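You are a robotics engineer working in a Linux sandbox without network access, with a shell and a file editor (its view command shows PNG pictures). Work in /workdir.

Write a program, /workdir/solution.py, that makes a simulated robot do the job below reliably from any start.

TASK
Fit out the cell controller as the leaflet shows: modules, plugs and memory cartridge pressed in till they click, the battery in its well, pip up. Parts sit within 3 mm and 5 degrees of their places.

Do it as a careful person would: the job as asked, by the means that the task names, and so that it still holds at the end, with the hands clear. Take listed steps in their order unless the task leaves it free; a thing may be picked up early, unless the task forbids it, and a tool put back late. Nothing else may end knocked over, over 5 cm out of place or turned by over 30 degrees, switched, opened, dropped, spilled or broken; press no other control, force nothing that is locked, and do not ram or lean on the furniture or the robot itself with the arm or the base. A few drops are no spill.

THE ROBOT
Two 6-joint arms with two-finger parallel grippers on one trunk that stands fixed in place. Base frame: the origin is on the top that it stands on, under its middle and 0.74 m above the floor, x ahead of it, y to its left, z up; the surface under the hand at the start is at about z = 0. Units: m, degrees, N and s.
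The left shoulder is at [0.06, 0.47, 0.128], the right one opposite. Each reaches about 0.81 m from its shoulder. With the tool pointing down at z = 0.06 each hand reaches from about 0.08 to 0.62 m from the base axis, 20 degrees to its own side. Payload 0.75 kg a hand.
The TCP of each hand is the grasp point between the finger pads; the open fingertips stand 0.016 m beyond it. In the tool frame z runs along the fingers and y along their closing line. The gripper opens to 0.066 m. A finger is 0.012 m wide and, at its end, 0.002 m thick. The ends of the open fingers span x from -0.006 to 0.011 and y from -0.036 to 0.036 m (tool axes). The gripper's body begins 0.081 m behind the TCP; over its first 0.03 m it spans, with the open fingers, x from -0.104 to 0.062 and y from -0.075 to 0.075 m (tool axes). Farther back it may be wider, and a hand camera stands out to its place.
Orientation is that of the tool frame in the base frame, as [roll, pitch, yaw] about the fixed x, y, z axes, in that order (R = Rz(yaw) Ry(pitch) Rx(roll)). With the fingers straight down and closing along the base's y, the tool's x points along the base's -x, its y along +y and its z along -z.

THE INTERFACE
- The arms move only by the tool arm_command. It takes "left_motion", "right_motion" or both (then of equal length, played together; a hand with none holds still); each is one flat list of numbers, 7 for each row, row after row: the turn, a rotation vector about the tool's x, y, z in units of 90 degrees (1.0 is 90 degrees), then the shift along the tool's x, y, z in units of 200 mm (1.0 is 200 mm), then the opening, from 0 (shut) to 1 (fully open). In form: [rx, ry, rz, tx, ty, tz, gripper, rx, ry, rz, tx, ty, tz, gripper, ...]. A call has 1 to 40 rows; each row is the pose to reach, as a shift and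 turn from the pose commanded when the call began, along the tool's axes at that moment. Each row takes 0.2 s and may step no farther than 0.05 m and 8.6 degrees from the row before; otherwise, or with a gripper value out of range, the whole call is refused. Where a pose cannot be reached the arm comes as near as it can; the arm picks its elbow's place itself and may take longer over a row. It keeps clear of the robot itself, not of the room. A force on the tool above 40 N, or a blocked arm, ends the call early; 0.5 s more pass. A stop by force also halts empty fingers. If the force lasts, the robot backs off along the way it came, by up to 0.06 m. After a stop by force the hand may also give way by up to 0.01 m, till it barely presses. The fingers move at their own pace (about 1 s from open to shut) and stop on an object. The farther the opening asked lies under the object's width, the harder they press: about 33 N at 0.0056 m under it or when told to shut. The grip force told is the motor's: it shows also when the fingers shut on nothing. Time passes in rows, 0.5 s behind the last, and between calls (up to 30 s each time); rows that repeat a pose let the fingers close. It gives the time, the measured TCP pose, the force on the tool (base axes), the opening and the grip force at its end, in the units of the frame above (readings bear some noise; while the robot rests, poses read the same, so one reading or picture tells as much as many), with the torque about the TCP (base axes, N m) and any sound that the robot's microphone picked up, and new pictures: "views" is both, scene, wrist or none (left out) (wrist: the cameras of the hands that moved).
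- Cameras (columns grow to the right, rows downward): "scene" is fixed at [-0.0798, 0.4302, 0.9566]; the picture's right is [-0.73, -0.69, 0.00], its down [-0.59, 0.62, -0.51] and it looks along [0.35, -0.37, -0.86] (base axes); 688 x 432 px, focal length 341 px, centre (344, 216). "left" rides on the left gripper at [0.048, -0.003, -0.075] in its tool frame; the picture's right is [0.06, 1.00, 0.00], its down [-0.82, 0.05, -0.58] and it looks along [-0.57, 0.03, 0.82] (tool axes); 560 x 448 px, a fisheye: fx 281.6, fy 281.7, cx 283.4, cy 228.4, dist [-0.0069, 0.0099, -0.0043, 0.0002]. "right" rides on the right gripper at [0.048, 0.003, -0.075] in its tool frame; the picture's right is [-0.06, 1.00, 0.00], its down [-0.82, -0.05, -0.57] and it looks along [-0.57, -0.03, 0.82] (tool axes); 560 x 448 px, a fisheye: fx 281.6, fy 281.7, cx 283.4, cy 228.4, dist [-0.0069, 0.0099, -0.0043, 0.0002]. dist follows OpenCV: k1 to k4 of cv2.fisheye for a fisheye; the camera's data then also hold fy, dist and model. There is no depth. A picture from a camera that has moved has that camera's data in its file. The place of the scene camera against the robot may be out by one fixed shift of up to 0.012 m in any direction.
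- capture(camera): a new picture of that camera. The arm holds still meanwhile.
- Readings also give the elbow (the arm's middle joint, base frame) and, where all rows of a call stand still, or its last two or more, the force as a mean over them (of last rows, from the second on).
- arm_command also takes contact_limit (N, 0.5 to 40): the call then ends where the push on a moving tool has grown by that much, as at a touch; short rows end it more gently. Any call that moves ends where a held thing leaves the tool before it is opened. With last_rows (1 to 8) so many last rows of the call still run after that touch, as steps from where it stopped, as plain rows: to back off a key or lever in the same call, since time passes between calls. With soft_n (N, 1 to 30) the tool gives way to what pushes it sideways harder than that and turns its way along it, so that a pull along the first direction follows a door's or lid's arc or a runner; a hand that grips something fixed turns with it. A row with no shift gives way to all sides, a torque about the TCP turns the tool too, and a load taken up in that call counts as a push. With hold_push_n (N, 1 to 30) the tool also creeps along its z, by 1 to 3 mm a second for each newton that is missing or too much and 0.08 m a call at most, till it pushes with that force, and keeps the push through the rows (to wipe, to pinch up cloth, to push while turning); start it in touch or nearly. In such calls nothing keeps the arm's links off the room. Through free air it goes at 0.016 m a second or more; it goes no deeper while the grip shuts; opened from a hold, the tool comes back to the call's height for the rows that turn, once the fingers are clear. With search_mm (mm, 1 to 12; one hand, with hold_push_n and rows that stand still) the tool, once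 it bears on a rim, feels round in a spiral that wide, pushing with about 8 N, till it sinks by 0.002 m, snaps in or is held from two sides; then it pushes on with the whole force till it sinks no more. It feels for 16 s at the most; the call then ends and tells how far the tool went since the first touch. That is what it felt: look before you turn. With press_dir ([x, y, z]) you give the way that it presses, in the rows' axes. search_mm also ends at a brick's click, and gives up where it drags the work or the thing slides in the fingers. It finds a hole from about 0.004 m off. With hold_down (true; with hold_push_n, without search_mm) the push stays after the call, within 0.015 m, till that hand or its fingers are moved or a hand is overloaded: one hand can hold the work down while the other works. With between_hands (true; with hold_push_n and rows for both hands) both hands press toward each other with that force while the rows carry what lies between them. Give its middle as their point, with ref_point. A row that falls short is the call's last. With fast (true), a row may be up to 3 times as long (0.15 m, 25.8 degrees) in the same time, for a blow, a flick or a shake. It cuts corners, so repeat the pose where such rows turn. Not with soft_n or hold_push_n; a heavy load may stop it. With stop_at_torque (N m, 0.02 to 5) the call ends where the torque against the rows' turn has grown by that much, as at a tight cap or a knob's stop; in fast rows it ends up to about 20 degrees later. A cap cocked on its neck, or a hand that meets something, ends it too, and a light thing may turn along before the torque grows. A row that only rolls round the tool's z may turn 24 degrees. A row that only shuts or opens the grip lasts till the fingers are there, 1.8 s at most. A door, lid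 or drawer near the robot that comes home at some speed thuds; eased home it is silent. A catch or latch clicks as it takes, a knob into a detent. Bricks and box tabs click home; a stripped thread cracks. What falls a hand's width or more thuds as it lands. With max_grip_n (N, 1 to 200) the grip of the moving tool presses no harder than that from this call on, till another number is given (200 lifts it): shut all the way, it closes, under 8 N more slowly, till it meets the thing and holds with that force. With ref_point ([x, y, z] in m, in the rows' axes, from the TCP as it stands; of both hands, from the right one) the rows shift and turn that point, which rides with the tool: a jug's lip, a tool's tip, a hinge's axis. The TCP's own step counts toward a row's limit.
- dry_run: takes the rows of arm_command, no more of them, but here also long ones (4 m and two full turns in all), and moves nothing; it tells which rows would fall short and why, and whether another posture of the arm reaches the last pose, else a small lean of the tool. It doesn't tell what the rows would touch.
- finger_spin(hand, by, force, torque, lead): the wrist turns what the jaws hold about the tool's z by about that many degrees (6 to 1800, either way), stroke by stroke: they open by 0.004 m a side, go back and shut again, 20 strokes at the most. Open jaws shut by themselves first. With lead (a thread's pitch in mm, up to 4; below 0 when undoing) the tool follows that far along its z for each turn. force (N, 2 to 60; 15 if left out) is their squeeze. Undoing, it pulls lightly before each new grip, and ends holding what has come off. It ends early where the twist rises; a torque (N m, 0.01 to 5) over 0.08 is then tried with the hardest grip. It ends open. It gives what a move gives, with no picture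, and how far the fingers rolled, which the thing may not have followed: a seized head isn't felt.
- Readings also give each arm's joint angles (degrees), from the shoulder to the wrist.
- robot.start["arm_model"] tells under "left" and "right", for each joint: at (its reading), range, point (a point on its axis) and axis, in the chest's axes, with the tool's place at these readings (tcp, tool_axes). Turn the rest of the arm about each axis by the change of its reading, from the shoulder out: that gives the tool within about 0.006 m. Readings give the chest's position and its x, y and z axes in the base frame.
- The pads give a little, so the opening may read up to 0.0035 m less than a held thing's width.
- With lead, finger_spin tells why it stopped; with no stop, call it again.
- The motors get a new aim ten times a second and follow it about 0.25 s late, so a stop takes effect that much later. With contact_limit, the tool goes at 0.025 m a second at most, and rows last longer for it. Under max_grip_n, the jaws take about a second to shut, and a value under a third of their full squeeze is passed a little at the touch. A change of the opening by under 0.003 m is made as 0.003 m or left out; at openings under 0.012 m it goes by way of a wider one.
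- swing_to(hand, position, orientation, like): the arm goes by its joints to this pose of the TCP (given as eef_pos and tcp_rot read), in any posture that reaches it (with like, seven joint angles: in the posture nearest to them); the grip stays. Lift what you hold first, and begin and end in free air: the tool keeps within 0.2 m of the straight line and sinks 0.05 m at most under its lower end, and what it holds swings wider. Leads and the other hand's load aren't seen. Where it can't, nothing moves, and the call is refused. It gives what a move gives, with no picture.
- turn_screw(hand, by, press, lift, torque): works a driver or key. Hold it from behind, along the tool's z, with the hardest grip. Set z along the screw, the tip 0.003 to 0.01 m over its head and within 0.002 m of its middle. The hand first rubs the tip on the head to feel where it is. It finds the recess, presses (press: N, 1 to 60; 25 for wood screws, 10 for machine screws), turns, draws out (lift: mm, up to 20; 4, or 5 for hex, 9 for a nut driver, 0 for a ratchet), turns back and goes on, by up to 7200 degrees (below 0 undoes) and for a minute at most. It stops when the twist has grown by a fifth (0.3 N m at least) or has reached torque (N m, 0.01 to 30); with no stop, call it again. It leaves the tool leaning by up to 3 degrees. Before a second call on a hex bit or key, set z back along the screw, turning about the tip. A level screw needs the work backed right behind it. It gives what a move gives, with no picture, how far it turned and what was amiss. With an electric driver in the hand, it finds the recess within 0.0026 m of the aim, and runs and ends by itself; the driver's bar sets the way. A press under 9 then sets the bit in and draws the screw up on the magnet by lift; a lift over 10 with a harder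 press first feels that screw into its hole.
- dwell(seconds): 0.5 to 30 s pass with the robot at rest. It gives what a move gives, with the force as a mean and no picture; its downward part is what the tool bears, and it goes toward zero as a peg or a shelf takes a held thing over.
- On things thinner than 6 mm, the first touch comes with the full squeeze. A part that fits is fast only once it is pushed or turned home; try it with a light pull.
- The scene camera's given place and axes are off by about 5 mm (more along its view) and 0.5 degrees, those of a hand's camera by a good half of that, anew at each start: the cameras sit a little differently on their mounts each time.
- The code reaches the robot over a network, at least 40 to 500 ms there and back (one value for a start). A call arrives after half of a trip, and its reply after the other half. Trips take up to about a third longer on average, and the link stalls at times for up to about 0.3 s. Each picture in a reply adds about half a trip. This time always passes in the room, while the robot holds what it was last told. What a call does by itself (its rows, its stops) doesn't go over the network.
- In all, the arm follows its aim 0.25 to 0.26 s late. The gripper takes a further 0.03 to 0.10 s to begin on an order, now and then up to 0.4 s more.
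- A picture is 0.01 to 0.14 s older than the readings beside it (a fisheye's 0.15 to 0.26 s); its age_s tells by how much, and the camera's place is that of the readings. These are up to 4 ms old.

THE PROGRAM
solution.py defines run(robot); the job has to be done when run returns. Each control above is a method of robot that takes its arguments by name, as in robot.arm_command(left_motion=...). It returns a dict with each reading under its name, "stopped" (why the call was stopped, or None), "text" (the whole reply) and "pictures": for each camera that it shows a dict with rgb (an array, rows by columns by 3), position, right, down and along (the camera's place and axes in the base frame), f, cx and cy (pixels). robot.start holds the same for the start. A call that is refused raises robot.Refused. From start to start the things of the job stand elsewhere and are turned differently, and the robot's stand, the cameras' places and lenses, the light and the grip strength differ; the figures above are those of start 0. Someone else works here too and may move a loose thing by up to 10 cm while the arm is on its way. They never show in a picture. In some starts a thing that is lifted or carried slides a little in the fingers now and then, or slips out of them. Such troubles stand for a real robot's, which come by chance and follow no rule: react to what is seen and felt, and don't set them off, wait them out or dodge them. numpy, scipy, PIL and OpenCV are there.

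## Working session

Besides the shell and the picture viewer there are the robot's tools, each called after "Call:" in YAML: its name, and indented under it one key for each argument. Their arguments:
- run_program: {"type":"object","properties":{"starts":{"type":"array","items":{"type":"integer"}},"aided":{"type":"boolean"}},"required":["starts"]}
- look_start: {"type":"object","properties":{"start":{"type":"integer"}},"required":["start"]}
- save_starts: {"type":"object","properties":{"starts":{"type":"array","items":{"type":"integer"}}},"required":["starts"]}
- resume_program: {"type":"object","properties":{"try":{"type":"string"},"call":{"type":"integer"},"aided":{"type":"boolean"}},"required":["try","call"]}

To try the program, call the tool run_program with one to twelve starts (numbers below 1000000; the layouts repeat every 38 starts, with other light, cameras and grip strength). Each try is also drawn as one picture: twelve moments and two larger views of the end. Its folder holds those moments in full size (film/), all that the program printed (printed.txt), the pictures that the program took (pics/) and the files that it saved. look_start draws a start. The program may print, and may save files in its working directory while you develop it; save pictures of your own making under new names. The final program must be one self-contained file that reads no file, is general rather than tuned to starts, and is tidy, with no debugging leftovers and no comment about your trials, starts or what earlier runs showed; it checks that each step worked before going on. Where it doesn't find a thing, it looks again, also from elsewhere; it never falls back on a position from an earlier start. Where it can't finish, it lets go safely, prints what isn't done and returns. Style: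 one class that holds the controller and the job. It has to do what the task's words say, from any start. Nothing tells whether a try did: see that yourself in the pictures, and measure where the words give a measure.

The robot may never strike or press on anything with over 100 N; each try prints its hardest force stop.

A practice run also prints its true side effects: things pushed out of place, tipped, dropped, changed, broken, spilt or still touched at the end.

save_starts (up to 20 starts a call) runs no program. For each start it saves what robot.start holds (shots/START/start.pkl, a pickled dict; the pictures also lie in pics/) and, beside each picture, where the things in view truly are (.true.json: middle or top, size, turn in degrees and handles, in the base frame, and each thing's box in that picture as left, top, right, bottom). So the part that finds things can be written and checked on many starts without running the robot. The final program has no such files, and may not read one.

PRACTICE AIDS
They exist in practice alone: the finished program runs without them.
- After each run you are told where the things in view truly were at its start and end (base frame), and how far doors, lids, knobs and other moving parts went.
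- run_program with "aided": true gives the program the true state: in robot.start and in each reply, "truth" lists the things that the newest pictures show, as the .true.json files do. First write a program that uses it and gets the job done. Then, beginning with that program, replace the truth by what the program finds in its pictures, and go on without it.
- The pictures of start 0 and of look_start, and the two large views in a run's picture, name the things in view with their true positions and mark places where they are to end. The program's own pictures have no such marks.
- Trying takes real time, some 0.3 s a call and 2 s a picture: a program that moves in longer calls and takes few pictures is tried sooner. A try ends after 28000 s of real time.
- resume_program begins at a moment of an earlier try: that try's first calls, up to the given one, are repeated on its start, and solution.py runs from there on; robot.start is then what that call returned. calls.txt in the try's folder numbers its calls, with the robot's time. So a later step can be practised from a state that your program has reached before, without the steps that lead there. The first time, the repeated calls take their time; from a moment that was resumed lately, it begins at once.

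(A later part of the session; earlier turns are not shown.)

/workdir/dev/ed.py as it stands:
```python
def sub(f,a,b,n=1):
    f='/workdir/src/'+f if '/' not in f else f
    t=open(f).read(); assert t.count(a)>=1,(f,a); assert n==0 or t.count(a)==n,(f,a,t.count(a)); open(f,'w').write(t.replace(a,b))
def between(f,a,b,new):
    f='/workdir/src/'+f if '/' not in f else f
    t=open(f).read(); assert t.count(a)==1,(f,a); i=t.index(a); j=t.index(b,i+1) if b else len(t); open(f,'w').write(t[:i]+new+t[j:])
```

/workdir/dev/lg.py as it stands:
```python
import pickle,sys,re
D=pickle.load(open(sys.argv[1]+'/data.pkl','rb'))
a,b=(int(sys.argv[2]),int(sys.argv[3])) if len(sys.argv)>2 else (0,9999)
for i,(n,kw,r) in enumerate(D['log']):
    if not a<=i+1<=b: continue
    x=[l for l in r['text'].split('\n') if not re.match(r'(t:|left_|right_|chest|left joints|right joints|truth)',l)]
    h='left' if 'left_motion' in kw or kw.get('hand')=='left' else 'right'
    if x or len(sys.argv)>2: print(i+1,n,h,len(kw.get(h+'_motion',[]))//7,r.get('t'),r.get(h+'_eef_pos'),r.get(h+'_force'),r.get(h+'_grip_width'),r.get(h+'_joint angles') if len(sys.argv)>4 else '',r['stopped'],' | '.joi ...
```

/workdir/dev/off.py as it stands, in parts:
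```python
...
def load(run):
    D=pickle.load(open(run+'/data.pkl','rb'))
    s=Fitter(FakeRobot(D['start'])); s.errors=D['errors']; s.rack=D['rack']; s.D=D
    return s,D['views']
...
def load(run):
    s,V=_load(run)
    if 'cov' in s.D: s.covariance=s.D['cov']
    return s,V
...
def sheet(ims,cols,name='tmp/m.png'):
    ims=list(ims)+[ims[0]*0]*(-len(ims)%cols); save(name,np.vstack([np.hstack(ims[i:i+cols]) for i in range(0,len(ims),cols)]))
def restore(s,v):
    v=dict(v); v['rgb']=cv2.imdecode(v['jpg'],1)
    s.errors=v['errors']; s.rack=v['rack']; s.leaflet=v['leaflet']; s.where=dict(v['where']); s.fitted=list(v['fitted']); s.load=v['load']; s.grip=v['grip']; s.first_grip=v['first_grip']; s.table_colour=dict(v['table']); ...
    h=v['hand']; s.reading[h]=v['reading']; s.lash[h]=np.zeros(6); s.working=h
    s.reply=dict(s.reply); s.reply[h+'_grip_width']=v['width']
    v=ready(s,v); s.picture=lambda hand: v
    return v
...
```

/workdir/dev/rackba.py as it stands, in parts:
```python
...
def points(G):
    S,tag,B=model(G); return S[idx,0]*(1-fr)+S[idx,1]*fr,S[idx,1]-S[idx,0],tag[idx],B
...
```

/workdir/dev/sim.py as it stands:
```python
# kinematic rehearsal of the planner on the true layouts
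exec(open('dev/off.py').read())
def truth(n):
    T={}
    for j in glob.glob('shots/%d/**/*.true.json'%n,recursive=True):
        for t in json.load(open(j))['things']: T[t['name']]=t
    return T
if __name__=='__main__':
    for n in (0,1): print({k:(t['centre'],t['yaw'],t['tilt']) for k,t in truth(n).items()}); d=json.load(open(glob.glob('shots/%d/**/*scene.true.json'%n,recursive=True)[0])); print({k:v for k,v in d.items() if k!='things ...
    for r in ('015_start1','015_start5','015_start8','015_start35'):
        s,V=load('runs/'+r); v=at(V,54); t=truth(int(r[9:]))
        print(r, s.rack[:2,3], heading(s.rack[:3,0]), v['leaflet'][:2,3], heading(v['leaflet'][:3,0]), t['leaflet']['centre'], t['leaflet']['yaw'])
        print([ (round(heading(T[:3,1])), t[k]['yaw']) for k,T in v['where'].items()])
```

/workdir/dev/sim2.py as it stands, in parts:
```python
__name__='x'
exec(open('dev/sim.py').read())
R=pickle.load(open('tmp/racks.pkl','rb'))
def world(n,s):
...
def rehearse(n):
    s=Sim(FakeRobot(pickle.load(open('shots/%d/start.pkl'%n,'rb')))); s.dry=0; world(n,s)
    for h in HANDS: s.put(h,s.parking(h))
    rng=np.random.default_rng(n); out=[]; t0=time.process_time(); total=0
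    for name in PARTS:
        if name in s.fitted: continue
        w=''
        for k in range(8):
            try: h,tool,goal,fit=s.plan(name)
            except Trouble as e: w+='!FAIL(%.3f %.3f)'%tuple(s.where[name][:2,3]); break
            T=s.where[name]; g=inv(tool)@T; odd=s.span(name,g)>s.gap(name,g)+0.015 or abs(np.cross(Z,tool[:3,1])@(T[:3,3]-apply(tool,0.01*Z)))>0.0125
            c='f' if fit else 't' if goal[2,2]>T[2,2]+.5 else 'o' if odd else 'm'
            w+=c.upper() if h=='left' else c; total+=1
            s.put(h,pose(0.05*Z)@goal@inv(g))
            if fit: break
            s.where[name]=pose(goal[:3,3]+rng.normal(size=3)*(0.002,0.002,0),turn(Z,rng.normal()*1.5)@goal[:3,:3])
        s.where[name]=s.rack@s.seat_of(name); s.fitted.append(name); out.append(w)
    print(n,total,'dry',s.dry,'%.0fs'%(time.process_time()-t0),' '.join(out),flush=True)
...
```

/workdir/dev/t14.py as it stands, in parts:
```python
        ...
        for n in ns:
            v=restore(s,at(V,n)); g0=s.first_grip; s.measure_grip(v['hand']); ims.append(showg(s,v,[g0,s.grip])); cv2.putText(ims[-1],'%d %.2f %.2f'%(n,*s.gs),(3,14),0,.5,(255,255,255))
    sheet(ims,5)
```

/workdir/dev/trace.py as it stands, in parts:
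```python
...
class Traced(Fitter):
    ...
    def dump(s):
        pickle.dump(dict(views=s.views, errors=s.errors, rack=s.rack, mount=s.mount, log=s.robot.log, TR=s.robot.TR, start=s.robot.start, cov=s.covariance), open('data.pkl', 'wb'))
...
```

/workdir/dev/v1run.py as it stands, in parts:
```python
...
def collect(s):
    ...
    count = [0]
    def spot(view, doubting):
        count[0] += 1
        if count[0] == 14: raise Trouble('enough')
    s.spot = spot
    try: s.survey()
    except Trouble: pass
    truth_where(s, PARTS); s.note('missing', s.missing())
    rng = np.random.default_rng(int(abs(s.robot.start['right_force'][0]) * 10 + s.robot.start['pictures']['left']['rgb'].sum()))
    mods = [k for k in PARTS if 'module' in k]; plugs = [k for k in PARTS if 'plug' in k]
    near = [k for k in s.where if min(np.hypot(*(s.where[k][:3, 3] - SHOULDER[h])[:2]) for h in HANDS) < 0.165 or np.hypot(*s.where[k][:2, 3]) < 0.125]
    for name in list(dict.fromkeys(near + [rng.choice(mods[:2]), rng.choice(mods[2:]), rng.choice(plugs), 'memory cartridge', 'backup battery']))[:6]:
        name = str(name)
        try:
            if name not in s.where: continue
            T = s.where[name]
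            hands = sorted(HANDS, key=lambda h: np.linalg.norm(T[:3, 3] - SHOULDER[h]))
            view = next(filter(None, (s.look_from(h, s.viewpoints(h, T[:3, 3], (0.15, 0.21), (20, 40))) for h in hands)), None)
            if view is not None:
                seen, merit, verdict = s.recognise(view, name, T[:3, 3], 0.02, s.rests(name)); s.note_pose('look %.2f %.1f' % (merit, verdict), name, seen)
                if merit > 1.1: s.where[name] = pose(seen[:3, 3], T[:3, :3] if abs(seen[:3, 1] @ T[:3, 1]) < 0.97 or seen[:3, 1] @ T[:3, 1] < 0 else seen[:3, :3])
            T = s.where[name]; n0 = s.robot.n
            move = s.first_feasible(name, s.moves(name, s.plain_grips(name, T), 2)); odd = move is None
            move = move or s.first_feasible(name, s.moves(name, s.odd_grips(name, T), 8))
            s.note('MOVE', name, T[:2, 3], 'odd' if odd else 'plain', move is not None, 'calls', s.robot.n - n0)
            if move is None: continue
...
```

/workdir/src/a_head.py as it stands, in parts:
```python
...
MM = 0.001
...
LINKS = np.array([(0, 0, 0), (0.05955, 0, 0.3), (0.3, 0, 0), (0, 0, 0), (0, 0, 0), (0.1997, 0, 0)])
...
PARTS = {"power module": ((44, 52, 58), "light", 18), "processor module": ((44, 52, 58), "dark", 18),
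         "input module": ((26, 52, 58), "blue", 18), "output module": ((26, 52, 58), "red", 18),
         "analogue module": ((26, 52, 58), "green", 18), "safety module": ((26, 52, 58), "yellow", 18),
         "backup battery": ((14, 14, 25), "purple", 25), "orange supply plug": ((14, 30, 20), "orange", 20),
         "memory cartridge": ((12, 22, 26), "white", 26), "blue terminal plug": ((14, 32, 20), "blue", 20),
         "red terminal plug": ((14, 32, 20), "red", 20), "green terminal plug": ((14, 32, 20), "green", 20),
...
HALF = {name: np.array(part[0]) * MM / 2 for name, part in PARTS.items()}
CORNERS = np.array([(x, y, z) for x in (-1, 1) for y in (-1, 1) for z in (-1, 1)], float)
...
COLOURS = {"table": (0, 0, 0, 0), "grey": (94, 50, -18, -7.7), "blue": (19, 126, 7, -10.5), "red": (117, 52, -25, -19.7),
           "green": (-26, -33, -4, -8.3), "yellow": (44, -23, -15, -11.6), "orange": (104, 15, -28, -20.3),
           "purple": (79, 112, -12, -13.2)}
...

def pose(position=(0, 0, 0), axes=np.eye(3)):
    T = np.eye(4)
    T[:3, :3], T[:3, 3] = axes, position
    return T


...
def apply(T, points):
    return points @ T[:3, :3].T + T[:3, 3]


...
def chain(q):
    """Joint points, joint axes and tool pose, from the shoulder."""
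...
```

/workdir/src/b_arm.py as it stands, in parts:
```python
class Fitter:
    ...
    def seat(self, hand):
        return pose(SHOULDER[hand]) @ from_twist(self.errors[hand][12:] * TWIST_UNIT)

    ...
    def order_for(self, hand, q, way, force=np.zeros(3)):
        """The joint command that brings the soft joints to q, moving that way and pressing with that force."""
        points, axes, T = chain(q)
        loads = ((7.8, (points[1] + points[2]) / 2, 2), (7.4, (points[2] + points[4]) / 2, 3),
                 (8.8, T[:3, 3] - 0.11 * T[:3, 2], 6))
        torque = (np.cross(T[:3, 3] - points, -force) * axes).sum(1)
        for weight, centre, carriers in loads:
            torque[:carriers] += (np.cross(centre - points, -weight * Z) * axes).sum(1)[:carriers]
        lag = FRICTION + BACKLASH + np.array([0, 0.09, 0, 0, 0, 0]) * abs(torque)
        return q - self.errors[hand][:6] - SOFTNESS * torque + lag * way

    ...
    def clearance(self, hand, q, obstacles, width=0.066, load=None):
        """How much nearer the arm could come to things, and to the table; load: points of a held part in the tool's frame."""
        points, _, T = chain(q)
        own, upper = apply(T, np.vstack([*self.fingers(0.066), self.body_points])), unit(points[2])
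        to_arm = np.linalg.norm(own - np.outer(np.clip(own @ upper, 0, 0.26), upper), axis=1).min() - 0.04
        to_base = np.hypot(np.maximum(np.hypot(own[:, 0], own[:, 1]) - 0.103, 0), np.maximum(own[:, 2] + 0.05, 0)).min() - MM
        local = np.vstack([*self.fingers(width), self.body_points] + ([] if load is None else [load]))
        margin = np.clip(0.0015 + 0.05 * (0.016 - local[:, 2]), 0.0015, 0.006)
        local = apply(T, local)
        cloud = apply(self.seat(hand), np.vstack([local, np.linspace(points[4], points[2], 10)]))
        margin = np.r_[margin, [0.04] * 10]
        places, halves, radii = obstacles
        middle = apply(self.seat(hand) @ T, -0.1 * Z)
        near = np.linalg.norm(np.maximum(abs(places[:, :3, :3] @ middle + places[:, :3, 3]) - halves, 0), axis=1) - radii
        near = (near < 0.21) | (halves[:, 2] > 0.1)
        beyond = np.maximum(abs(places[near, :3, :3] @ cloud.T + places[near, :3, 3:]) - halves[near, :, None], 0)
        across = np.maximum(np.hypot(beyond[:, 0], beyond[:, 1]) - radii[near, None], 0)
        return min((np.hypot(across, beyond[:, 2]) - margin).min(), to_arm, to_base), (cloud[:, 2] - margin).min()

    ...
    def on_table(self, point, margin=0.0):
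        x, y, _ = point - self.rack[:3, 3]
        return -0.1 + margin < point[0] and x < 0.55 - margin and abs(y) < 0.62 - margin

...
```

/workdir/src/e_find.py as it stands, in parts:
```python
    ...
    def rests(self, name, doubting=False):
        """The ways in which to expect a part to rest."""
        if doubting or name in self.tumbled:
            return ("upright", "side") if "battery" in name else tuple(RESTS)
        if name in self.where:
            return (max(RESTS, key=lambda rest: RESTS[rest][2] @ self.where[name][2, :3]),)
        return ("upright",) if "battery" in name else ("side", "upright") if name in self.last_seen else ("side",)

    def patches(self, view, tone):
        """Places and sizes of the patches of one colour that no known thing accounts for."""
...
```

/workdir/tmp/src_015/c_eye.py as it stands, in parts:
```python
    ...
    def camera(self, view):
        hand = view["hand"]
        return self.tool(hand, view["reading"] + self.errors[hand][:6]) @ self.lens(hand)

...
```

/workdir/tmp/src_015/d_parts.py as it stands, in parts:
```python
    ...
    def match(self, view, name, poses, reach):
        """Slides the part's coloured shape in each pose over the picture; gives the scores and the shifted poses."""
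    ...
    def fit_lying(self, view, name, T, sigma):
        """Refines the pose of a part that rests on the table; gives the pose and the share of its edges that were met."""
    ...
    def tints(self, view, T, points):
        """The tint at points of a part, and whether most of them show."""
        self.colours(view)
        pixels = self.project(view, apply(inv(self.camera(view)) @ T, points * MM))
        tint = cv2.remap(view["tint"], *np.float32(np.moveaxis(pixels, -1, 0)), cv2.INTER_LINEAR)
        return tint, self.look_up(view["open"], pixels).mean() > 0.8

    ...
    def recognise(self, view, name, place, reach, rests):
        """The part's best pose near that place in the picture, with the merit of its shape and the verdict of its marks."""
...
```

Call:
run_program:
  starts: [50,54,59,42,70,73,91,41]
  aided: true

```text
start 50: the program ran to its end; ended at 409 s after 173 calls; force stops 0; side effects: none; picture: runs/021_start50/film.png
truly, at the start (base frame, m): backup battery middle [0.407, 0.358, 0.013], turned -41.0 degrees; power module middle [0.376, 0.076, 0.022], turned 144.0 degrees; processor module middle [0.169, 0.278, 0.022], turned -17.0 degrees; input module middle [0.382, 0.23, 0.013], turned 102.0 degrees; output module middle [0.221, -0.254, 0.013], turned -85.0 degrees; analogue module middle [0.508, -0.254, 0.013], turned 69.0 degrees; safety module middle [0.138, -0.082, 0.013], turned -99.0 degrees; blue terminal plug middle [0.117, 0.013, 0.007], turned -27.0 degrees; red terminal plug middle [0.022, -0.34, 0.007], turned 30.0 degrees; green terminal plug middle [0.357, -0.011, 0.007], turned -103.0 degrees; yellow terminal plug middle [0.112, -0.225, 0.007], turned -6.0 degrees; orange supply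 plug middle [0.263, 0.221, 0.007], turned -29.0 degrees; memory cartridge middle [0.133, 0.096, 0.006], turned -58.0 degrees; leaflet middle [0.548, 0.053, 0.133], turned -88.0 degrees
truly, at the end (base frame, m): backup battery middle [0.407, 0.358, 0.013], turned -41.0 degrees; power module middle [0.376, 0.076, 0.022], turned 144.0 degrees; processor module middle [0.14, 0.223, 0.022], turned 39.0 degrees; input module middle [0.382, 0.23, 0.013], turned 102.0 degrees; output module middle [0.221, -0.254, 0.013], turned -85.0 degrees; analogue module middle [0.508, -0.254, 0.013], turned 69.0 degrees; safety module middle [0.138, -0.082, 0.013], turned -99.0 degrees; blue terminal plug middle [0.091, 0.165, 0.007], turned -43.0 degrees; red terminal plug middle [0.376, -0.112, 0.007], turned 34.0 degrees; green terminal plug middle [0.404, -0.159, 0.007], turned 108.0 degrees; yellow terminal plug middle [0.112, -0.225, 0.007], turned -6.0 degrees; orange supply plug middle [0.263, 0.221, 0.007], turned -29.0 degrees; memory cartridge middle [0.026, 0.228, 0.006], turned 148.0 degrees

start 54: the program ran to its end; ended at 336 s after 130 calls; force stops 0; side effects: none; picture: runs/021_start54/film.png
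truly, at the start (base frame, m): backup battery middle [0.091, 0.058, 0.013], turned 157.0 degrees; power module middle [0.162, 0.211, 0.022], turned 164.0 degrees; processor module middle [0.293, 0.256, 0.022], turned -147.0 degrees; input module middle [0.409, 0.198, 0.013], turned -141.0 degrees; output module middle [0.107, -0.18, 0.013], turned 171.0 degrees; analogue module middle [0.331, -0.107, 0.013], turned -98.0 degrees; safety module middle [0.361, -0.236, 0.013], turned 89.0 degrees; blue terminal plug middle [0.29, -0.208, 0.007], turned -104.0 degrees; red terminal plug middle [0.171, -0.393, 0.007], turned -116.0 degrees; green terminal plug middle [0.249, -0.322, 0.007], turned 166.0 degrees; yellow terminal plug middle [0.153, -0.104, 0.007], turned -180.0 degrees; orange supply plug middle [0.39, 0.019, 0.007], turned -102.0 degrees; memory cartridge middle [0.1, 0.282, 0.006], turned 105.0 degrees; leaflet middle [0.553, -0.022, 0.133], turned -91.0 degrees
truly, at the end (base frame, m): backup battery middle [0.091, 0.058, 0.013], turned 157.0 degrees; power module middle [0.163, 0.211, 0.022], turned 174.0 degrees; processor module middle [0.293, 0.256, 0.022], turned -147.0 degrees; input module middle [0.409, 0.198, 0.013], turned -141.0 degrees; output module middle [0.107, -0.18, 0.013], turned 171.0 degrees; analogue module middle [0.331, -0.107, 0.013], turned -98.0 degrees; safety module middle [0.361, -0.236, 0.013], turned 89.0 degrees; blue terminal plug middle [0.29, -0.208, 0.007], turned -104.0 degrees; red terminal plug middle [0.267, -0.234, 0.01], turned -62.0 degrees; green terminal plug middle [0.249, -0.322, 0.007], turned 166.0 degrees; yellow terminal plug middle [0.153, -0.104, 0.007], turned -180.0 degrees; orange supply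 plug middle [0.39, 0.019, 0.007], turned -102.0 degrees; memory cartridge middle [0.102, 0.209, 0.006], turned 11.0 degrees

start 59: the program ran to its end; ended at 412 s after 156 calls; force stops 0; side effects: none; picture: runs/021_start59/film.png
truly, at the start (base frame, m): backup battery middle [0.079, 0.045, 0.013], turned 137.0 degrees; power module middle [0.141, 0.207, 0.022], turned -81.0 degrees; processor module middle [0.072, 0.326, 0.022], turned -85.0 degrees; input module middle [0.282, 0.246, 0.013], turned -29.0 degrees; output module middle [0.286, -0.246, 0.013], turned -19.0 degrees; analogue module middle [0.438, -0.419, 0.013], turned -113.0 degrees; safety module middle [0.366, 0.006, 0.013], turned 63.0 degrees; blue terminal plug middle [0.348, -0.111, 0.007], turned 44.0 degrees; red terminal plug middle [0.148, 0.008, 0.007], turned 13.0 degrees; green terminal plug middle [0.183, -0.243, 0.007], turned -12.0 degrees; yellow terminal plug middle [0.154, -0.301, 0.007], turned 62.0 degrees; orange supply plug middle [0.394, 0.09, 0.007], turned 138.0 degrees; memory cartridge middle [0.156, 0.351, 0.006], turned 98.0 degrees; leaflet middle [0.568, 0.022, 0.133], turned -80.0 degrees
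truly, at the end (base frame, m): backup battery middle [0.126, -0.122, 0.007], turned -163.0 degrees; power module middle [0.141, 0.207, 0.022], turned -81.0 degrees; processor module middle [0.108, 0.112, 0.029], turned 65.0 degrees; input module middle [0.282, 0.247, 0.013], turned -30.0 degrees; output module middle [0.286, -0.246, 0.013], turned -19.0 degrees; analogue module middle [0.438, -0.419, 0.013], turned -113.0 degrees; safety module middle [0.366, 0.006, 0.013], turned 63.0 degrees; blue terminal plug middle [0.348, -0.111, 0.007], turned 44.0 degrees; red terminal plug middle [0.148, 0.008, 0.007], turned 13.0 degrees; green terminal plug middle [0.183, -0.243, 0.007], turned -12.0 degrees; yellow terminal plug middle [0.102, -0.135, 0.01], turned -129.0 degrees; orange supply plug middle [0.394, 0.09, 0.007], turned 138.0 degrees; memory cartridge middle [0.372, 0.197, 0.006], turned -166.0 degrees

start 42: the program ran to its end; ended at 316 s after 138 calls; force stops 0; side effects: none; picture: runs/021_start42/film.png
truly, at the start (base frame, m): backup battery middle [0.181, 0.121, 0.013], turned 48.0 degrees; power module middle [0.533, 0.41, 0.022], turned -153.0 degrees; processor module middle [0.1, 0.333, 0.022], turned 12.0 degrees; input module middle [0.347, 0.334, 0.013], turned -6.0 degrees; output module middle [0.18, -0.028, 0.013], turned -95.0 degrees; analogue module middle [0.434, 0.05, 0.013], turned 103.0 degrees; safety module middle [0.421, 0.153, 0.013], turned -16.0 degrees; blue terminal plug middle [0.242, -0.215, 0.007], turned -16.0 degrees; red terminal plug middle [0.387, -0.047, 0.007], turned -95.0 degrees; green terminal plug middle [0.303, -0.158, 0.007], turned -82.0 degrees; yellow terminal plug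 middle [0.209, -0.16, 0.007], turned -107.0 degrees; orange supply plug middle [0.268, 0.484, 0.007], turned 48.0 degrees; memory cartridge middle [0.186, 0.311, 0.006], turned 13.0 degrees; leaflet middle [0.605, -0.035, 0.133], turned -88.0 degrees
truly, at the end (base frame, m): backup battery middle [0.206, 0.088, 0.013], turned -164.0 degrees; power module middle [0.533, 0.41, 0.022], turned -153.0 degrees; processor module middle [0.212, 0.211, 0.022], turned -14.0 degrees; input module middle [0.347, 0.334, 0.013], turned -6.0 degrees; output module middle [0.18, -0.028, 0.013], turned -95.0 degrees; analogue module middle [0.434, 0.05, 0.013], turned 103.0 degrees; safety module middle [0.421, 0.153, 0.013], turned -16.0 degrees; blue terminal plug middle [0.242, -0.215, 0.007], turned -16.0 degrees; red terminal plug middle [0.387, -0.047, 0.007], turned -95.0 degrees; green terminal plug middle [0.303, -0.158, 0.007], turned -82.0 degrees; yellow terminal plug middle [0.209, -0.16, 0.007], turned -107.0 degrees; orange supply plug middle [0.268, 0.484, 0.007], turned 48.0 degrees; memory cartridge middle [0.324, 0.227, 0.006], turned -23.0 degrees; leaflet middle [0.605, -0.035, 0.133], turned -88.0 degrees

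start 70: the program ran to its end; ended at 344 s after 138 calls; force stops 0; side effects: none; picture: runs/021_start70/film.png
truly, at the start (base frame, m): backup battery middle [0.103, 0.137, 0.013], turned 20.0 degrees; power module middle [0.305, 0.183, 0.022], turned 51.0 degrees; processor module middle [0.409, 0.23, 0.022], turned -7.0 degrees; input module middle [0.101, 0.27, 0.013], turned 150.0 degrees; output module middle [0.033, -0.111, 0.013], turned -14.0 degrees; analogue module middle [0.211, -0.395, 0.013], turned -89.0 degrees; safety module middle [0.452, -0.397, 0.013], turned -54.0 degrees; blue terminal plug middle [0.367, -0.095, 0.007], turned -108.0 degrees; red terminal plug middle [0.082, -0.002, 0.007], turned 9.0 degrees; green terminal plug middle [0.133, -0.203, 0.007], turned 104.0 degrees; yellow terminal plug middle [0.316, -0.043, 0.007], turned 71.0 degrees; orange supply plug middle [0.313, 0.341, 0.007], turned 179.0 degrees; memory cartridge middle [0.333, 0.051, 0.006], turned -53.0 degrees; leaflet middle [0.555, -0.096, 0.133], turned -101.0 degrees
truly, at the end (base frame, m): backup battery middle [0.103, 0.137, 0.013], turned 20.0 degrees; power module middle [0.305, 0.183, 0.022], turned 51.0 degrees; processor module middle [0.409, 0.23, 0.022], turned -7.0 degrees; input module middle [0.101, 0.27, 0.013], turned 150.0 degrees; output module middle [-0.013, -0.163, 0.013], turned -72.0 degrees; analogue module middle [0.211, -0.395, 0.013], turned -89.0 degrees; safety module middle [0.452, -0.397, 0.013], turned -54.0 degrees; blue terminal plug middle [0.367, -0.095, 0.007], turned -108.0 degrees; red terminal plug middle [0.082, -0.002, 0.007], turned 9.0 degrees; green terminal plug middle [0.133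, -0.203, 0.007], turned 104.0 degrees; yellow terminal plug middle [0.244, -0.295, 0.007], turned -167.0 degrees; memory cartridge middle [0.36, -0.059, 0.006], turned 55.0 degrees; leaflet middle [0.555, -0.096, 0.133], turned -101.0 degrees

start 73: the program ran to its end; ended at 457 s after 176 calls; force stops 0; side effects: none; picture: runs/021_start73/film.png
truly, at the start (base frame, m): backup battery middle [0.135, 0.154, 0.013], turned 49.0 degrees; power module middle [0.251, 0.106, 0.022], turned -77.0 degrees; processor module middle [-0.015, 0.122, 0.022], turned -26.0 degrees; input module middle [0.066, 0.283, 0.013], turned -26.0 degrees; output module middle [0.246, -0.067, 0.013], turned 145.0 degrees; analogue module middle [0.19, -0.251, 0.013], turned 21.0 degrees; safety module middle [-0.005, -0.168, 0.013], turned 88.0 degrees; blue terminal plug middle [0.228, -0.165, 0.007], turned 170.0 degrees; red terminal plug middle [0.366, -0.282, 0.007], turned -64.0 degrees; green terminal plug middle [0.204, -0.367, 0.007], turned 36.0 degrees; yellow terminal plug middle [0.043, -0.255, 0.007], turned 177.0 degrees; orange supply plug middle [0.167, 0.299, 0.007], turned 112.0 degrees; memory cartridge middle [0.092, 0.209, 0.006], turned 5.0 degrees; leaflet middle [0.408, -0.009, 0.133], turned -92.0 degrees
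truly, at the end (base frame, m): backup battery middle [0.229, -0.031, 0.007], turned -43.0 degrees; power module middle [0.245, 0.131, 0.026], turned 150.0 degrees; processor module middle [-0.02, 0.125, 0.022], turned -169.0 degrees; input module middle [0.066, 0.283, 0.013], turned -26.0 degrees; output module middle [0.246, -0.067, 0.013], turned 143.0 degrees; analogue module middle [0.19, -0.251, 0.013], turned 21.0 degrees; safety module middle [-0.005, -0.168, 0.013], turned 88.0 degrees; blue terminal plug middle [0.298, -0.335, 0.01], turned -87.0 degrees; red terminal plug middle [0.366, -0.282, 0.007], turned -64.0 degrees; green terminal plug middle [0.204, -0.367, 0.007], turned 36.0 degrees; yellow terminal plug middle [0.043, -0.255, 0.007], turned 177.0 degrees; orange supply plug middle [0.167, 0.299, 0.007], turned 112.0 degrees; memory cartridge middle [0.211, 0.21, 0.006], turned -131.0 degrees; leaflet middle [0.408, -0.009, 0.133], turned -92.0 degrees

start 91: the program ran to its end; ended at 369 s after 171 calls; force stops 0; side effects: none; picture: runs/021_start91/film.png
truly, at the start (base frame, m): backup battery middle [0.219, 0.321, 0.013], turned -116.0 degrees; power module middle [0.388, 0.368, 0.022], turned 161.0 degrees; processor module middle [0.178, 0.083, 0.022], turned -12.0 degrees; input module middle [0.44, 0.185, 0.013], turned -16.0 degrees; output module middle [0.306, -0.498, 0.013], turned -134.0 degrees; analogue module middle [0.364, -0.387, 0.013], turned -104.0 degrees; safety module middle [0.399, -0.205, 0.013], turned 32.0 degrees; blue terminal plug middle [0.172, -0.38, 0.007], turned -66.0 degrees; red terminal plug middle [0.163, -0.213, 0.007], turned -4.0 degrees; green terminal plug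 middle [0.271, -0.392, 0.007], turned -112.0 degrees; yellow terminal plug middle [0.446, -0.34, 0.007], turned -134.0 degrees; orange supply plug middle [0.333, 0.124, 0.007], turned 177.0 degrees; memory cartridge middle [0.417, 0.089, 0.006], turned 172.0 degrees; leaflet middle [0.616, -0.113, 0.133], turned -101.0 degrees
truly, at the end (base frame, m): backup battery middle [0.519, -0.036, 0.007], turned 92.0 degrees; power module middle [0.388, 0.368, 0.022], turned 161.0 degrees; processor module middle [0.174, 0.061, 0.022], turned -155.0 degrees; input module middle [0.44, 0.185, 0.013], turned -16.0 degrees; output module middle [0.306, -0.498, 0.013], turned -134.0 degrees; analogue module middle [0.364, -0.387, 0.013], turned -104.0 degrees; safety module middle [0.399, -0.205, 0.013], turned 32.0 degrees; blue terminal plug middle [0.204, -0.021, 0.007], turned -121.0 degrees; red terminal plug middle [0.163, -0.213, 0.007], turned -4.0 degrees; green terminal plug middle [0.271, -0.392, 0.007], turned -112.0 degrees; yellow terminal plug middle [0.294, -0.239, 0.007], turned -4.0 degrees; orange supply plug middle [0.333, 0.124, 0.007], turned 177.0 degrees; memory cartridge middle [0.389, 0.059, 0.011], turned 139.0 degrees; leaflet middle [0.616, -0.113, 0.133], turned -101.0 degrees

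start 41: the program ran to its end; ended at 345 s after 151 calls; force stops 0; side effects: none; picture: runs/021_start41/film.png
truly, at the start (base frame, m): backup battery middle [0.381, 0.391, 0.013], turned -153.0 degrees; power module middle [0.279, 0.297, 0.022], turned 109.0 degrees; processor module middle [0.093, -0.086, 0.022], turned 22.0 degrees; input module middle [0.164, 0.03, 0.013], turned 102.0 degrees; output module middle [0.142, -0.341, 0.013], turned 12.0 degrees; analogue module middle [0.301, -0.401, 0.013], turned -29.0 degrees; safety module middle [0.191, -0.088, 0.013], turned -107.0 degrees; blue terminal plug middle [0.39, -0.132, 0.007], turned 126.0 degrees; red terminal plug middle [0.225, -0.304, 0.007], turned 95.0 degrees; green terminal plug middle [0.563, -0.405, 0.007], turned 51.0 degrees; yellow terminal plug middle [0.436, -0.432, 0.007], turned -150.0 degrees; orange supply plug middle [0.386, 0.021, 0.007], turned 123.0 degrees; memory cartridge middle [0.304, 0.208, 0.006], turned -65.0 degrees; leaflet middle [0.554, 0.01, 0.133], turned -86.0 degrees
truly, at the end (base frame, m): backup battery middle [0.151, 0.099, 0.007], turned -93.0 degrees; power module middle [0.264, 0.302, 0.022], turned -1.0 degrees; processor module middle [0.093, -0.086, 0.022], turned 22.0 degrees; input module middle [0.164, 0.03, 0.013], turned 102.0 degrees; output module middle [0.142, -0.341, 0.013], turned 12.0 degrees; analogue module middle [0.301, -0.401, 0.013], turned -29.0 degrees; safety module middle [0.191, -0.088, 0.013], turned -107.0 degrees; blue terminal plug middle [0.39, -0.132, 0.007], turned 126.0 degrees; red terminal plug middle [0.225, -0.304, 0.007], turned 95.0 degrees; green terminal plug middle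 [0.563, -0.405, 0.007], turned 51.0 degrees; yellow terminal plug middle [0.278, -0.262, 0.01], turned 89.0 degrees; orange supply plug middle [0.386, 0.021, 0.007], turned 123.0 degrees; memory cartridge middle [0.315, 0.088, 0.006], turned -158.0 degrees; leaflet middle [0.554, 0.01, 0.133], turned -86.0 degrees
```

```bash
cd /workdir; cat tmp/sim.txt; for s in 50 54 59 42 70 73 91 41; do echo "== $s"; grep -h 'MOVE\|TROUBLE\|!!\|Trace\|missing\|SLID' runs/021_start$s/log.txt | grep -v 'heard: thud$' | cut -c1-150 | sed 's/ module//; s/ terminal//'; done
```

```text
12 31 dry 62 39s TF TF TF tf mtf mtf F TF MTF MTF mtf mTf tf
16 28 dry 56 37s TF TF TF tf mtf tf f tF MTF tf mtf tf tf
15 33 dry 67 50s MTF MTf Mtf tf tf mtf Mf TF MTf mtf tf mtf tf
21 31 dry 62 73s tF TF TF tf tf mtf mF MTF MTF mtf mtf tf tf
4 29 dry 58 38s TF MTF TF mtf Tf Mtf F TF TF tF tF tf mtf
3 32 dry 64 42s TF MTF MTf tf tf mtf F MTF TF mtf mtf mtf tf
24 30 dry 60 39s TF MTF TF TF mtf mtf F TF TF tF MtF mtf tf
30 31 dry 62 41s MTF TF TF MTF Mtf mtf F TF TF mtf mtf tf tf
36 32 dry 66 50s tF TF MTf mtf mtf tf Mf mtF mtf tf tf tf mtf
18 28 dry 56 43s TF MtF Tf tf tf tf F TF MTF tF tf tf Mtf
32 30 dry 60 55s TF TF MTf tf mtf tf F TF tF mtf mtf tf otf
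22 30 dry 60 62s TF TF TF tf mtf tf F TF otf mtf Tf mtf mtf
== 50
72 missing []
76 MOVE blue plug [0.115 0.01 ] plain True calls 2
95 MOVE red plug [ 0.016 -0.342] plain True calls 2
114 MOVE processor [0.169 0.274] plain True calls 2
134 MOVE analogue [ 0.501 -0.262] plain True calls 2
135 TROUBLE analogue it does not lie as it did
140 MOVE green plug [ 0.354 -0.017] plain True calls 2
144 grip 0.49 0.64 SLID [ 2.  -0.2  9.6] err [-2.8 -6.  -0.9] tilt 96/90
159 MOVE memory cartridge [0.131 0.094] plain True calls 2
163 grip 0.67 0.68 SLID [-0.   0.  15.5] err [-0.4 -3.9 -4.3] tilt 88/90
== 54
61    !! arm_command the left upper arm leant on something, up to 28 N | stops so far: 1 | stopped in row 25 (left hand): the arm was blocked; the com
61 missing []
66 MOVE backup battery [0.089 0.059] plain True calls 2
67 TROUBLE backup battery it does not lie as it did
73 MOVE red plug [ 0.171 -0.393] plain True calls 2
92 MOVE power [0.159 0.211] plain True calls 2
93 TROUBLE power it does not lie as it did
99 MOVE output [ 0.106 -0.181] plain True calls 2
100 TROUBLE output it does not lie as it did
105 MOVE blue plug [ 0.289 -0.208] plain True calls 2
109 TROUBLE blue plug the grip has missed
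115 MOVE memory cartridge [0.097 0.281] plain True calls 2
== 59
70 missing []
75 MOVE processor [0.078 0.326] plain True calls 2
94 MOVE backup battery [0.079 0.045] plain True calls 2
111 MOVE memory cartridge [0.162 0.349] plain True calls 2
129 MOVE power [0.145 0.206] plain True calls 2
130 TROUBLE power it does not lie as it did
136 MOVE analogue [ 0.433 -0.424] plain True calls 2
137 TROUBLE analogue it does not lie as it did
142 MOVE yellow plug [ 0.152 -0.303] plain True calls 2
== 42
71 missing []
75 MOVE processor [0.105 0.332] plain True calls 2
94 MOVE input [0.351 0.33 ] plain True calls 2
95 TROUBLE input it does not lie as it did
100 MOVE orange supply plug [0.275 0.48 ] plain True calls 2
101 TROUBLE orange supply plug it does not lie as it did
106 MOVE memory cartridge [0.191 0.309] plain True calls 2
124 MOVE backup battery [0.184 0.119] plain True calls 2
== 70
71 missing []
76 MOVE output [ 0.031 -0.111] plain True calls 2
78 TROUBLE output something has been moved
83 MOVE red plug [ 0.08  -0.003] plain True calls 2
86 TROUBLE red plug it does not lie as it did
92 MOVE power [0.3   0.184] plain True calls 2
93 TROUBLE power it does not lie as it did
98 MOVE input [0.098 0.268] plain True calls 2
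99 TROUBLE input it does not lie as it did
105 MOVE yellow plug [ 0.313 -0.043] plain True calls 2
124 MOVE memory cartridge [0.329 0.052] plain True calls 2
== 73
75 missing []
79 MOVE processor [-0.013  0.124] plain True calls 2
98 MOVE power [0.253 0.108] plain True calls 2
118 MOVE output [ 0.249 -0.063] plain True calls 2
119 TROUBLE output it does not lie as it did
124 MOVE blue plug [ 0.232 -0.162] plain True calls 2
144 MOVE memory cartridge [0.093 0.211] plain True calls 2
162 MOVE backup battery [0.137 0.155] plain True calls 2
== 91
71 missing []
76 MOVE blue plug [ 0.167 -0.38 ] plain True calls 2
80 grip 0.67 0.68 SLID [ 0.2  0.  15.9] err [-4.8 -0.8 -4.3] tilt 90/90
95 MOVE processor [0.174 0.083] plain True calls 2
113 MOVE input [0.436 0.184] plain True calls 2
114 TROUBLE input it does not lie as it did
120 MOVE yellow plug [ 0.439 -0.341] plain True calls 2
139 MOVE memory cartridge [0.412 0.089] plain True calls 2
157 MOVE backup battery [0.215 0.32 ] plain True calls 2
161 grip 0.66 0.73 SLID [-6.1  0.2 26.5] err [ -2.9  -0.1 -21. ] tilt 6/0
== 41
70 missing []
74 MOVE output [ 0.139 -0.343] plain True calls 2
75 TROUBLE output it does not lie as it did
81 MOVE power [0.283 0.294] plain True calls 2
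85 grip 0.25 0.79 SLID [ 2.1  0.  30. ] err [ 3.8 -2.7 -3.1] tilt 90/90
86    !! arm_command stopped in row 5 (left hand): the held thing left the tool; the commanded pose is now the measured one
86 TROUBLE power stopped in row 5 (left hand): the held thing left the tool; the commanded pose is now the measured one
94 MOVE safety [ 0.191 -0.09 ] plain True calls 2
95 TROUBLE safety it does not lie as it did
100 MOVE yellow plug [ 0.432 -0.436] plain True calls 2
119 MOVE memory cartridge [0.308 0.205] plain True calls 2
123 grip 0.59 0.62 SLID [ 0.1  0.1 17.2] err [ 3.1 -4.1 -5.5] tilt 88/90
137 MOVE backup battery [0.387 0.387] plain True calls 2
141 grip 0.46 0.55 SLID [-1.9 -0.  30.5] err [  5.1  -5.9 -17.7] tilt 22/0
```

```bash
cd /workdir && python3 dev/lg.py runs/021_start54 56 63 1 | cut -c1-520; grep -h leaflet runs/021_start54/log.txt; cat runs/021_start54/printed.txt | head -5
```

```text
56 dry_run left 40 None None None None None None every row is in reach
57 arm_command left 20 141.5 [0.5834, 0.3902, 0.1918] [-14.1, 0.4, -5.7] 0.0659 [3.0, 33.4, 0.0, 49.2, 15.2, 93.0, 53.9] None 
58 dry_run left 40 None None None None None None every row is in reach
59 arm_command left 33 149.2 [0.1313, -0.0229, 0.1692] [2.5, -16.8, 2.9] 0.0659 [80.8, 30.3, 0.0, 57.5, 2.3, 93.5, -34.4] None 
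60 dry_run left 40 None None None None None None every row is in reach
61 arm_command left 29 155.4 [0.0473, 0.3003, 0.2761] [-0.5, 2.8, -3.9] 0.0659 [99.3, -36.9, 0.0, 113.2, -4.4, 100.5, -75.7] stopped in row 25 (left hand): the arm was blocked; the commanded pose is now the measured one the left upper arm leant on something, up to 28 N | stops so far: 1 | stopped in row 25 (left hand): the arm was blocked; the commanded pose is now the measured one
62 swing_to left 0 156.3 [0.0479, 0.2999, 0.276] [1.0, 2.7, -3.1] 0.0659 [99.1, -36.9, 0.0, 113.2, -4.4, 100.5, -75.9] None stops so far: 1
63 dry_run left 40 None None None None None None every row is in reach
7 leaflet [  0.54  -0.04 -91.83] 1.2667 0.7249 0.3299
```

```bash
cd /workdir && cat > dev/w1.py <<'E'
__name__='x'
exec(open('dev/sim.py').read())
R=pickle.load(open('tmp/racks.pkl','rb')); ims=[]
for n in (1,10,27,12,16,35,11,13):
    p=pickle.load(open('shots/%d/start.pkl'%n,'rb'))['pictures']['scene']
    xs=np.arange(0.95,-0.25,-0.004); ys=np.arange(0.9,-0.8,-0.005)
    y,x=np.meshgrid(ys,xs); P=np.stack([x,y,0*x],-1)-p['position']
    d=P@np.array(p['along']); u=P@np.array(p['right'])/d*p['f']+p['cx']; v=P@np.array(p['down'])/d*p['f']+p['cy']
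    im=cv2.remap(p['rgb'],np.float32(u),np.float32(v),cv2.INTER_LINEAR)
    r=R[n][1]-(0,0.01) if R[n][0]>.5 else np.array((0.148,-0.019))
    for yy,c in ((r[1]+0.68,(255,0,0)),(r[1]-0.62,(255,255,0)),(r[1]+0.62,(255,255,0))): im[::2,np.argmin(abs(ys-yy))]=c
    im[np.argmin(abs(xs-r[0]-0.55)),::2]=(255,0,0); im[np.argmin(abs(xs+0.1)),::2]=(255,255,0)
    cv2.putText(im,'%d %.2f %.2f'%(n,*r),(3,14),0,.5,(255,255,255)); ims.append(im)
sheet(ims,4)
E
python3 dev/w1.py
```

```text
(no output)
```

View /workdir/tmp/m.png

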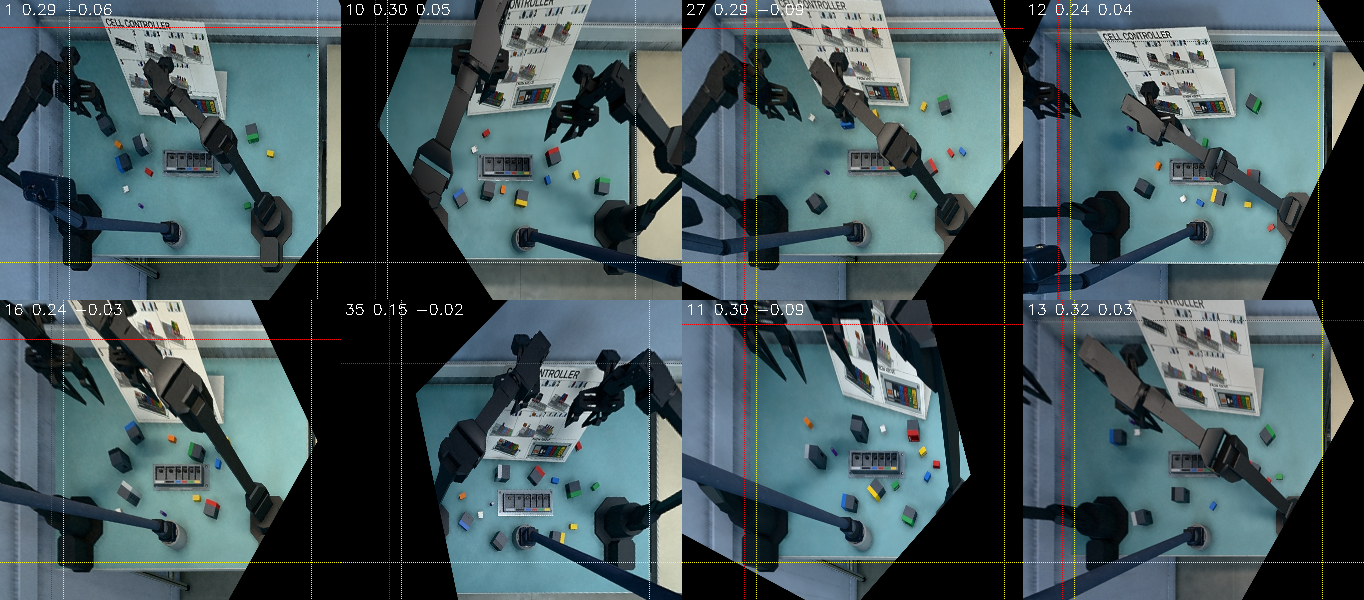

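```bash
cd /workdir && python3 - <<'E'
exec(open('/workdir/dev/ed.py').read())
sub('b_arm.py','''        cloud = apply(self.seat(hand), np.vstack([local, np.linspace(points[4], points[2], 10)]))
        margin = np.r_[margin, [0.04] * 10]
''','''        elbow = points[2] - LINKS[1, 0] * np.cross(axes[1], upper)
        cloud = apply(self.seat(hand), np.vstack([local, np.linspace(points[4], points[2], 10), elbow]))
        margin = np.r_[margin, [0.04] * 10, 0.035]
''')
sub('b_arm.py','''        points, _, T = chain(q)
        own,''','''        points, axes, T = chain(q)
        own,''')
sub('b_arm.py','x < 0.55 - margin','x < 0.52 - margin')
E
cat > dev/x1.py <<'E'
__name__='x'
exec(open('dev/off.py').read())
def survey_views(s,V):
    return [v for v in V if v['tag']=='look_from' and not v['where'] and not v['tumbled'] and np.array_equal(v['errors']['left'],s.D['errors']['left']) and np.array_equal(v['errors']['right'],s.D['errors']['right'])][:14]
def start_truth(V):
    T={}
    for v in V:
        for k,t in v['truth'].items(): T.setdefault(k,t)
    return T
def rows(run):
    s,V=load('runs/'+run); out=[]; TR=start_truth(V)
    for v0 in survey_views(s,V):
        v=restore(s,v0); eye=s.camera(v)[:3,3]
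        for tone in (*list(COLOURS)[2:],'grey'):
            for place,size in s.patches(v,tone):
                for name in PARTS:
                    bulk=np.cbrt(np.prod(2*HALF[name]))
                    if tone==(PARTS[name][1] if PARTS[name][1] in COLOURS else 'grey') and 0.45<size/bulk<1.7:
                        reach=0.6*bulk if 'module' in name and tone!='grey' else 0.3*bulk+0.003
                        T,merit,verdict=s.recognise(v,name,place,reach,s.rests(name))
                        if T is None: continue
                        m=s.match(v,name,[T],0.001)[0][0]; e=s.fit_lying(v,name,T,1.0)[1]
                        near=min(TR,key=lambda k:np.linalg.norm(TR[k]['centre']-T[:3,3]))
                        out.append(dict(run=run,n=v0['n'],name=name,T=T,merit=merit,verdict=verdict,m=m,e=e,size=size/bulk,far=np.linalg.norm(eye-T[:3,3]),err=np.linalg.norm(TR[name]['centre']-T[:3,3]),near=near,
                          tint=s.tints(v,T,(CORNERS*HALF[name]*0.45/MM)[None])[0][0].mean(0)))
    return out
if len(sys.argv)>2:
    pickle.dump(sum((rows(r) for r in sys.argv[2:]),[]),open(sys.argv[1],'wb'))
E
pkill -f sim2.py; tail -n +13 tmp/sim.txt; export OMP_NUM_THREADS=1 OPENBLAS_NUM_THREADS=1; time (python3 dev/x1.py tmp/xa.pkl 021_start{50,54,59,42} & python3 dev/x1.py tmp/xb.pkl 021_start{70,73,91,41}; wait)
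cat > dev/x2.py <<'E'
import pickle, numpy as np
np.set_printoptions(precision=2,suppress=True,linewidth=200)
R=pickle.load(open('tmp/xa.pkl','rb'))+pickle.load(open('tmp/xb.pkl','rb'))
kind=lambda n: n if n.split()[0] in('power','processor') else n.split()[-1]
for k in sorted({kind(r['name']) for r in R}):
    for ok in (1,0):
        A=[r for r in R if kind(r['name'])==k and (r['err']<0.016)==ok]
        if A: print(k,'TRUE ' if ok else 'false',len(A),*[f+str(np.percentile([r[f] for r in A],[2,10,50] if ok else [50,90,100])) for f in('merit','m','e','verdict')],'g',np.percentile([r['tint'][2] for r in A],[2,10,50,90,100]))
E
python3 dev/x2.py
```

```text
33 35 dry 70 44s TF MtF MTF mtf mtf mtf F MTF TF mtf mtf mtf mtf
0 30 dry 64 36s tF TF TF mtf mtf tf MF TF MTF tf tf tf mtf
battery TRUE  22 merit[1.22 1.36 1.5 ] m[0.47 0.57 0.69] e[0.74 0.75 0.79] verdict[1. 1. 1.] g [-0.79 -0.78 -0.64 -0.38 -0.15]
cartridge TRUE  32 merit[1.19 1.4  1.59] m[0.45 0.64 0.83] e[0.67 0.71 0.79] verdict[-0.24  0.    1.09] g [-0.02  0.06  0.16  0.26  0.39]
cartridge false 28 merit[1.05 1.28 1.41] m[0.48 0.56 0.62] e[0.55 0.7  0.85] verdict[0.   0.72 1.34] g [-0.83 -0.78 -0.46  0.03  0.26]
module TRUE  103 merit[1.26 1.37 1.55] m[0.45 0.57 0.74] e[0.72 0.78 0.86] verdict[4.92 5.95 9.6 ] g [-0.51 -0.44 -0.28 -0.11 -0.01]
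plug TRUE  133 merit[1.25 1.45 1.62] m[0.47 0.63 0.76] e[0.69 0.76 0.86] verdict[0.   0.   0.57] g [-0.7  -0.61 -0.18  0.05  0.15]
plug false 80 merit[1.05 1.23 1.42] m[0.55 0.63 0.65] e[0.52 0.65 0.83] verdict[0.22 3.66 4.64] g [-0.81 -0.69 -0.22  0.04  0.22]
power module TRUE  32 merit[1.13 1.23 1.65] m[0.44 0.58 0.8 ] e[0.5  0.73 0.86] verdict[ 0.   0.  17.7] g [-0.64 -0.59 -0.26 -0.01  0.07]
power module false 127 merit[0.98 1.57 1.74] m[0.55 0.79 0.92] e[0.42 0.79 0.95] verdict[ 1.4   9.15 19.58] g [-0.7  -0.54 -0.34 -0.14 -0.01]
processor module TRUE  25 merit[1.2  1.49 1.66] m[0.54 0.66 0.81] e[0.58 0.77 0.87] verdict[0.   0.   9.52] g [-0.72 -0.65 -0.46 -0.24 -0.08]
processor module false 134 merit[1.   1.46 1.64] m[0.55 0.82 0.91] e[0.44 0.72 0.89] verdict[0.41 1.66 6.  ] g [-0.61 -0.52 -0.31 -0.08  0.07]
real	0m36.562s
user	1m8.343s
sys	0m0.830s
```

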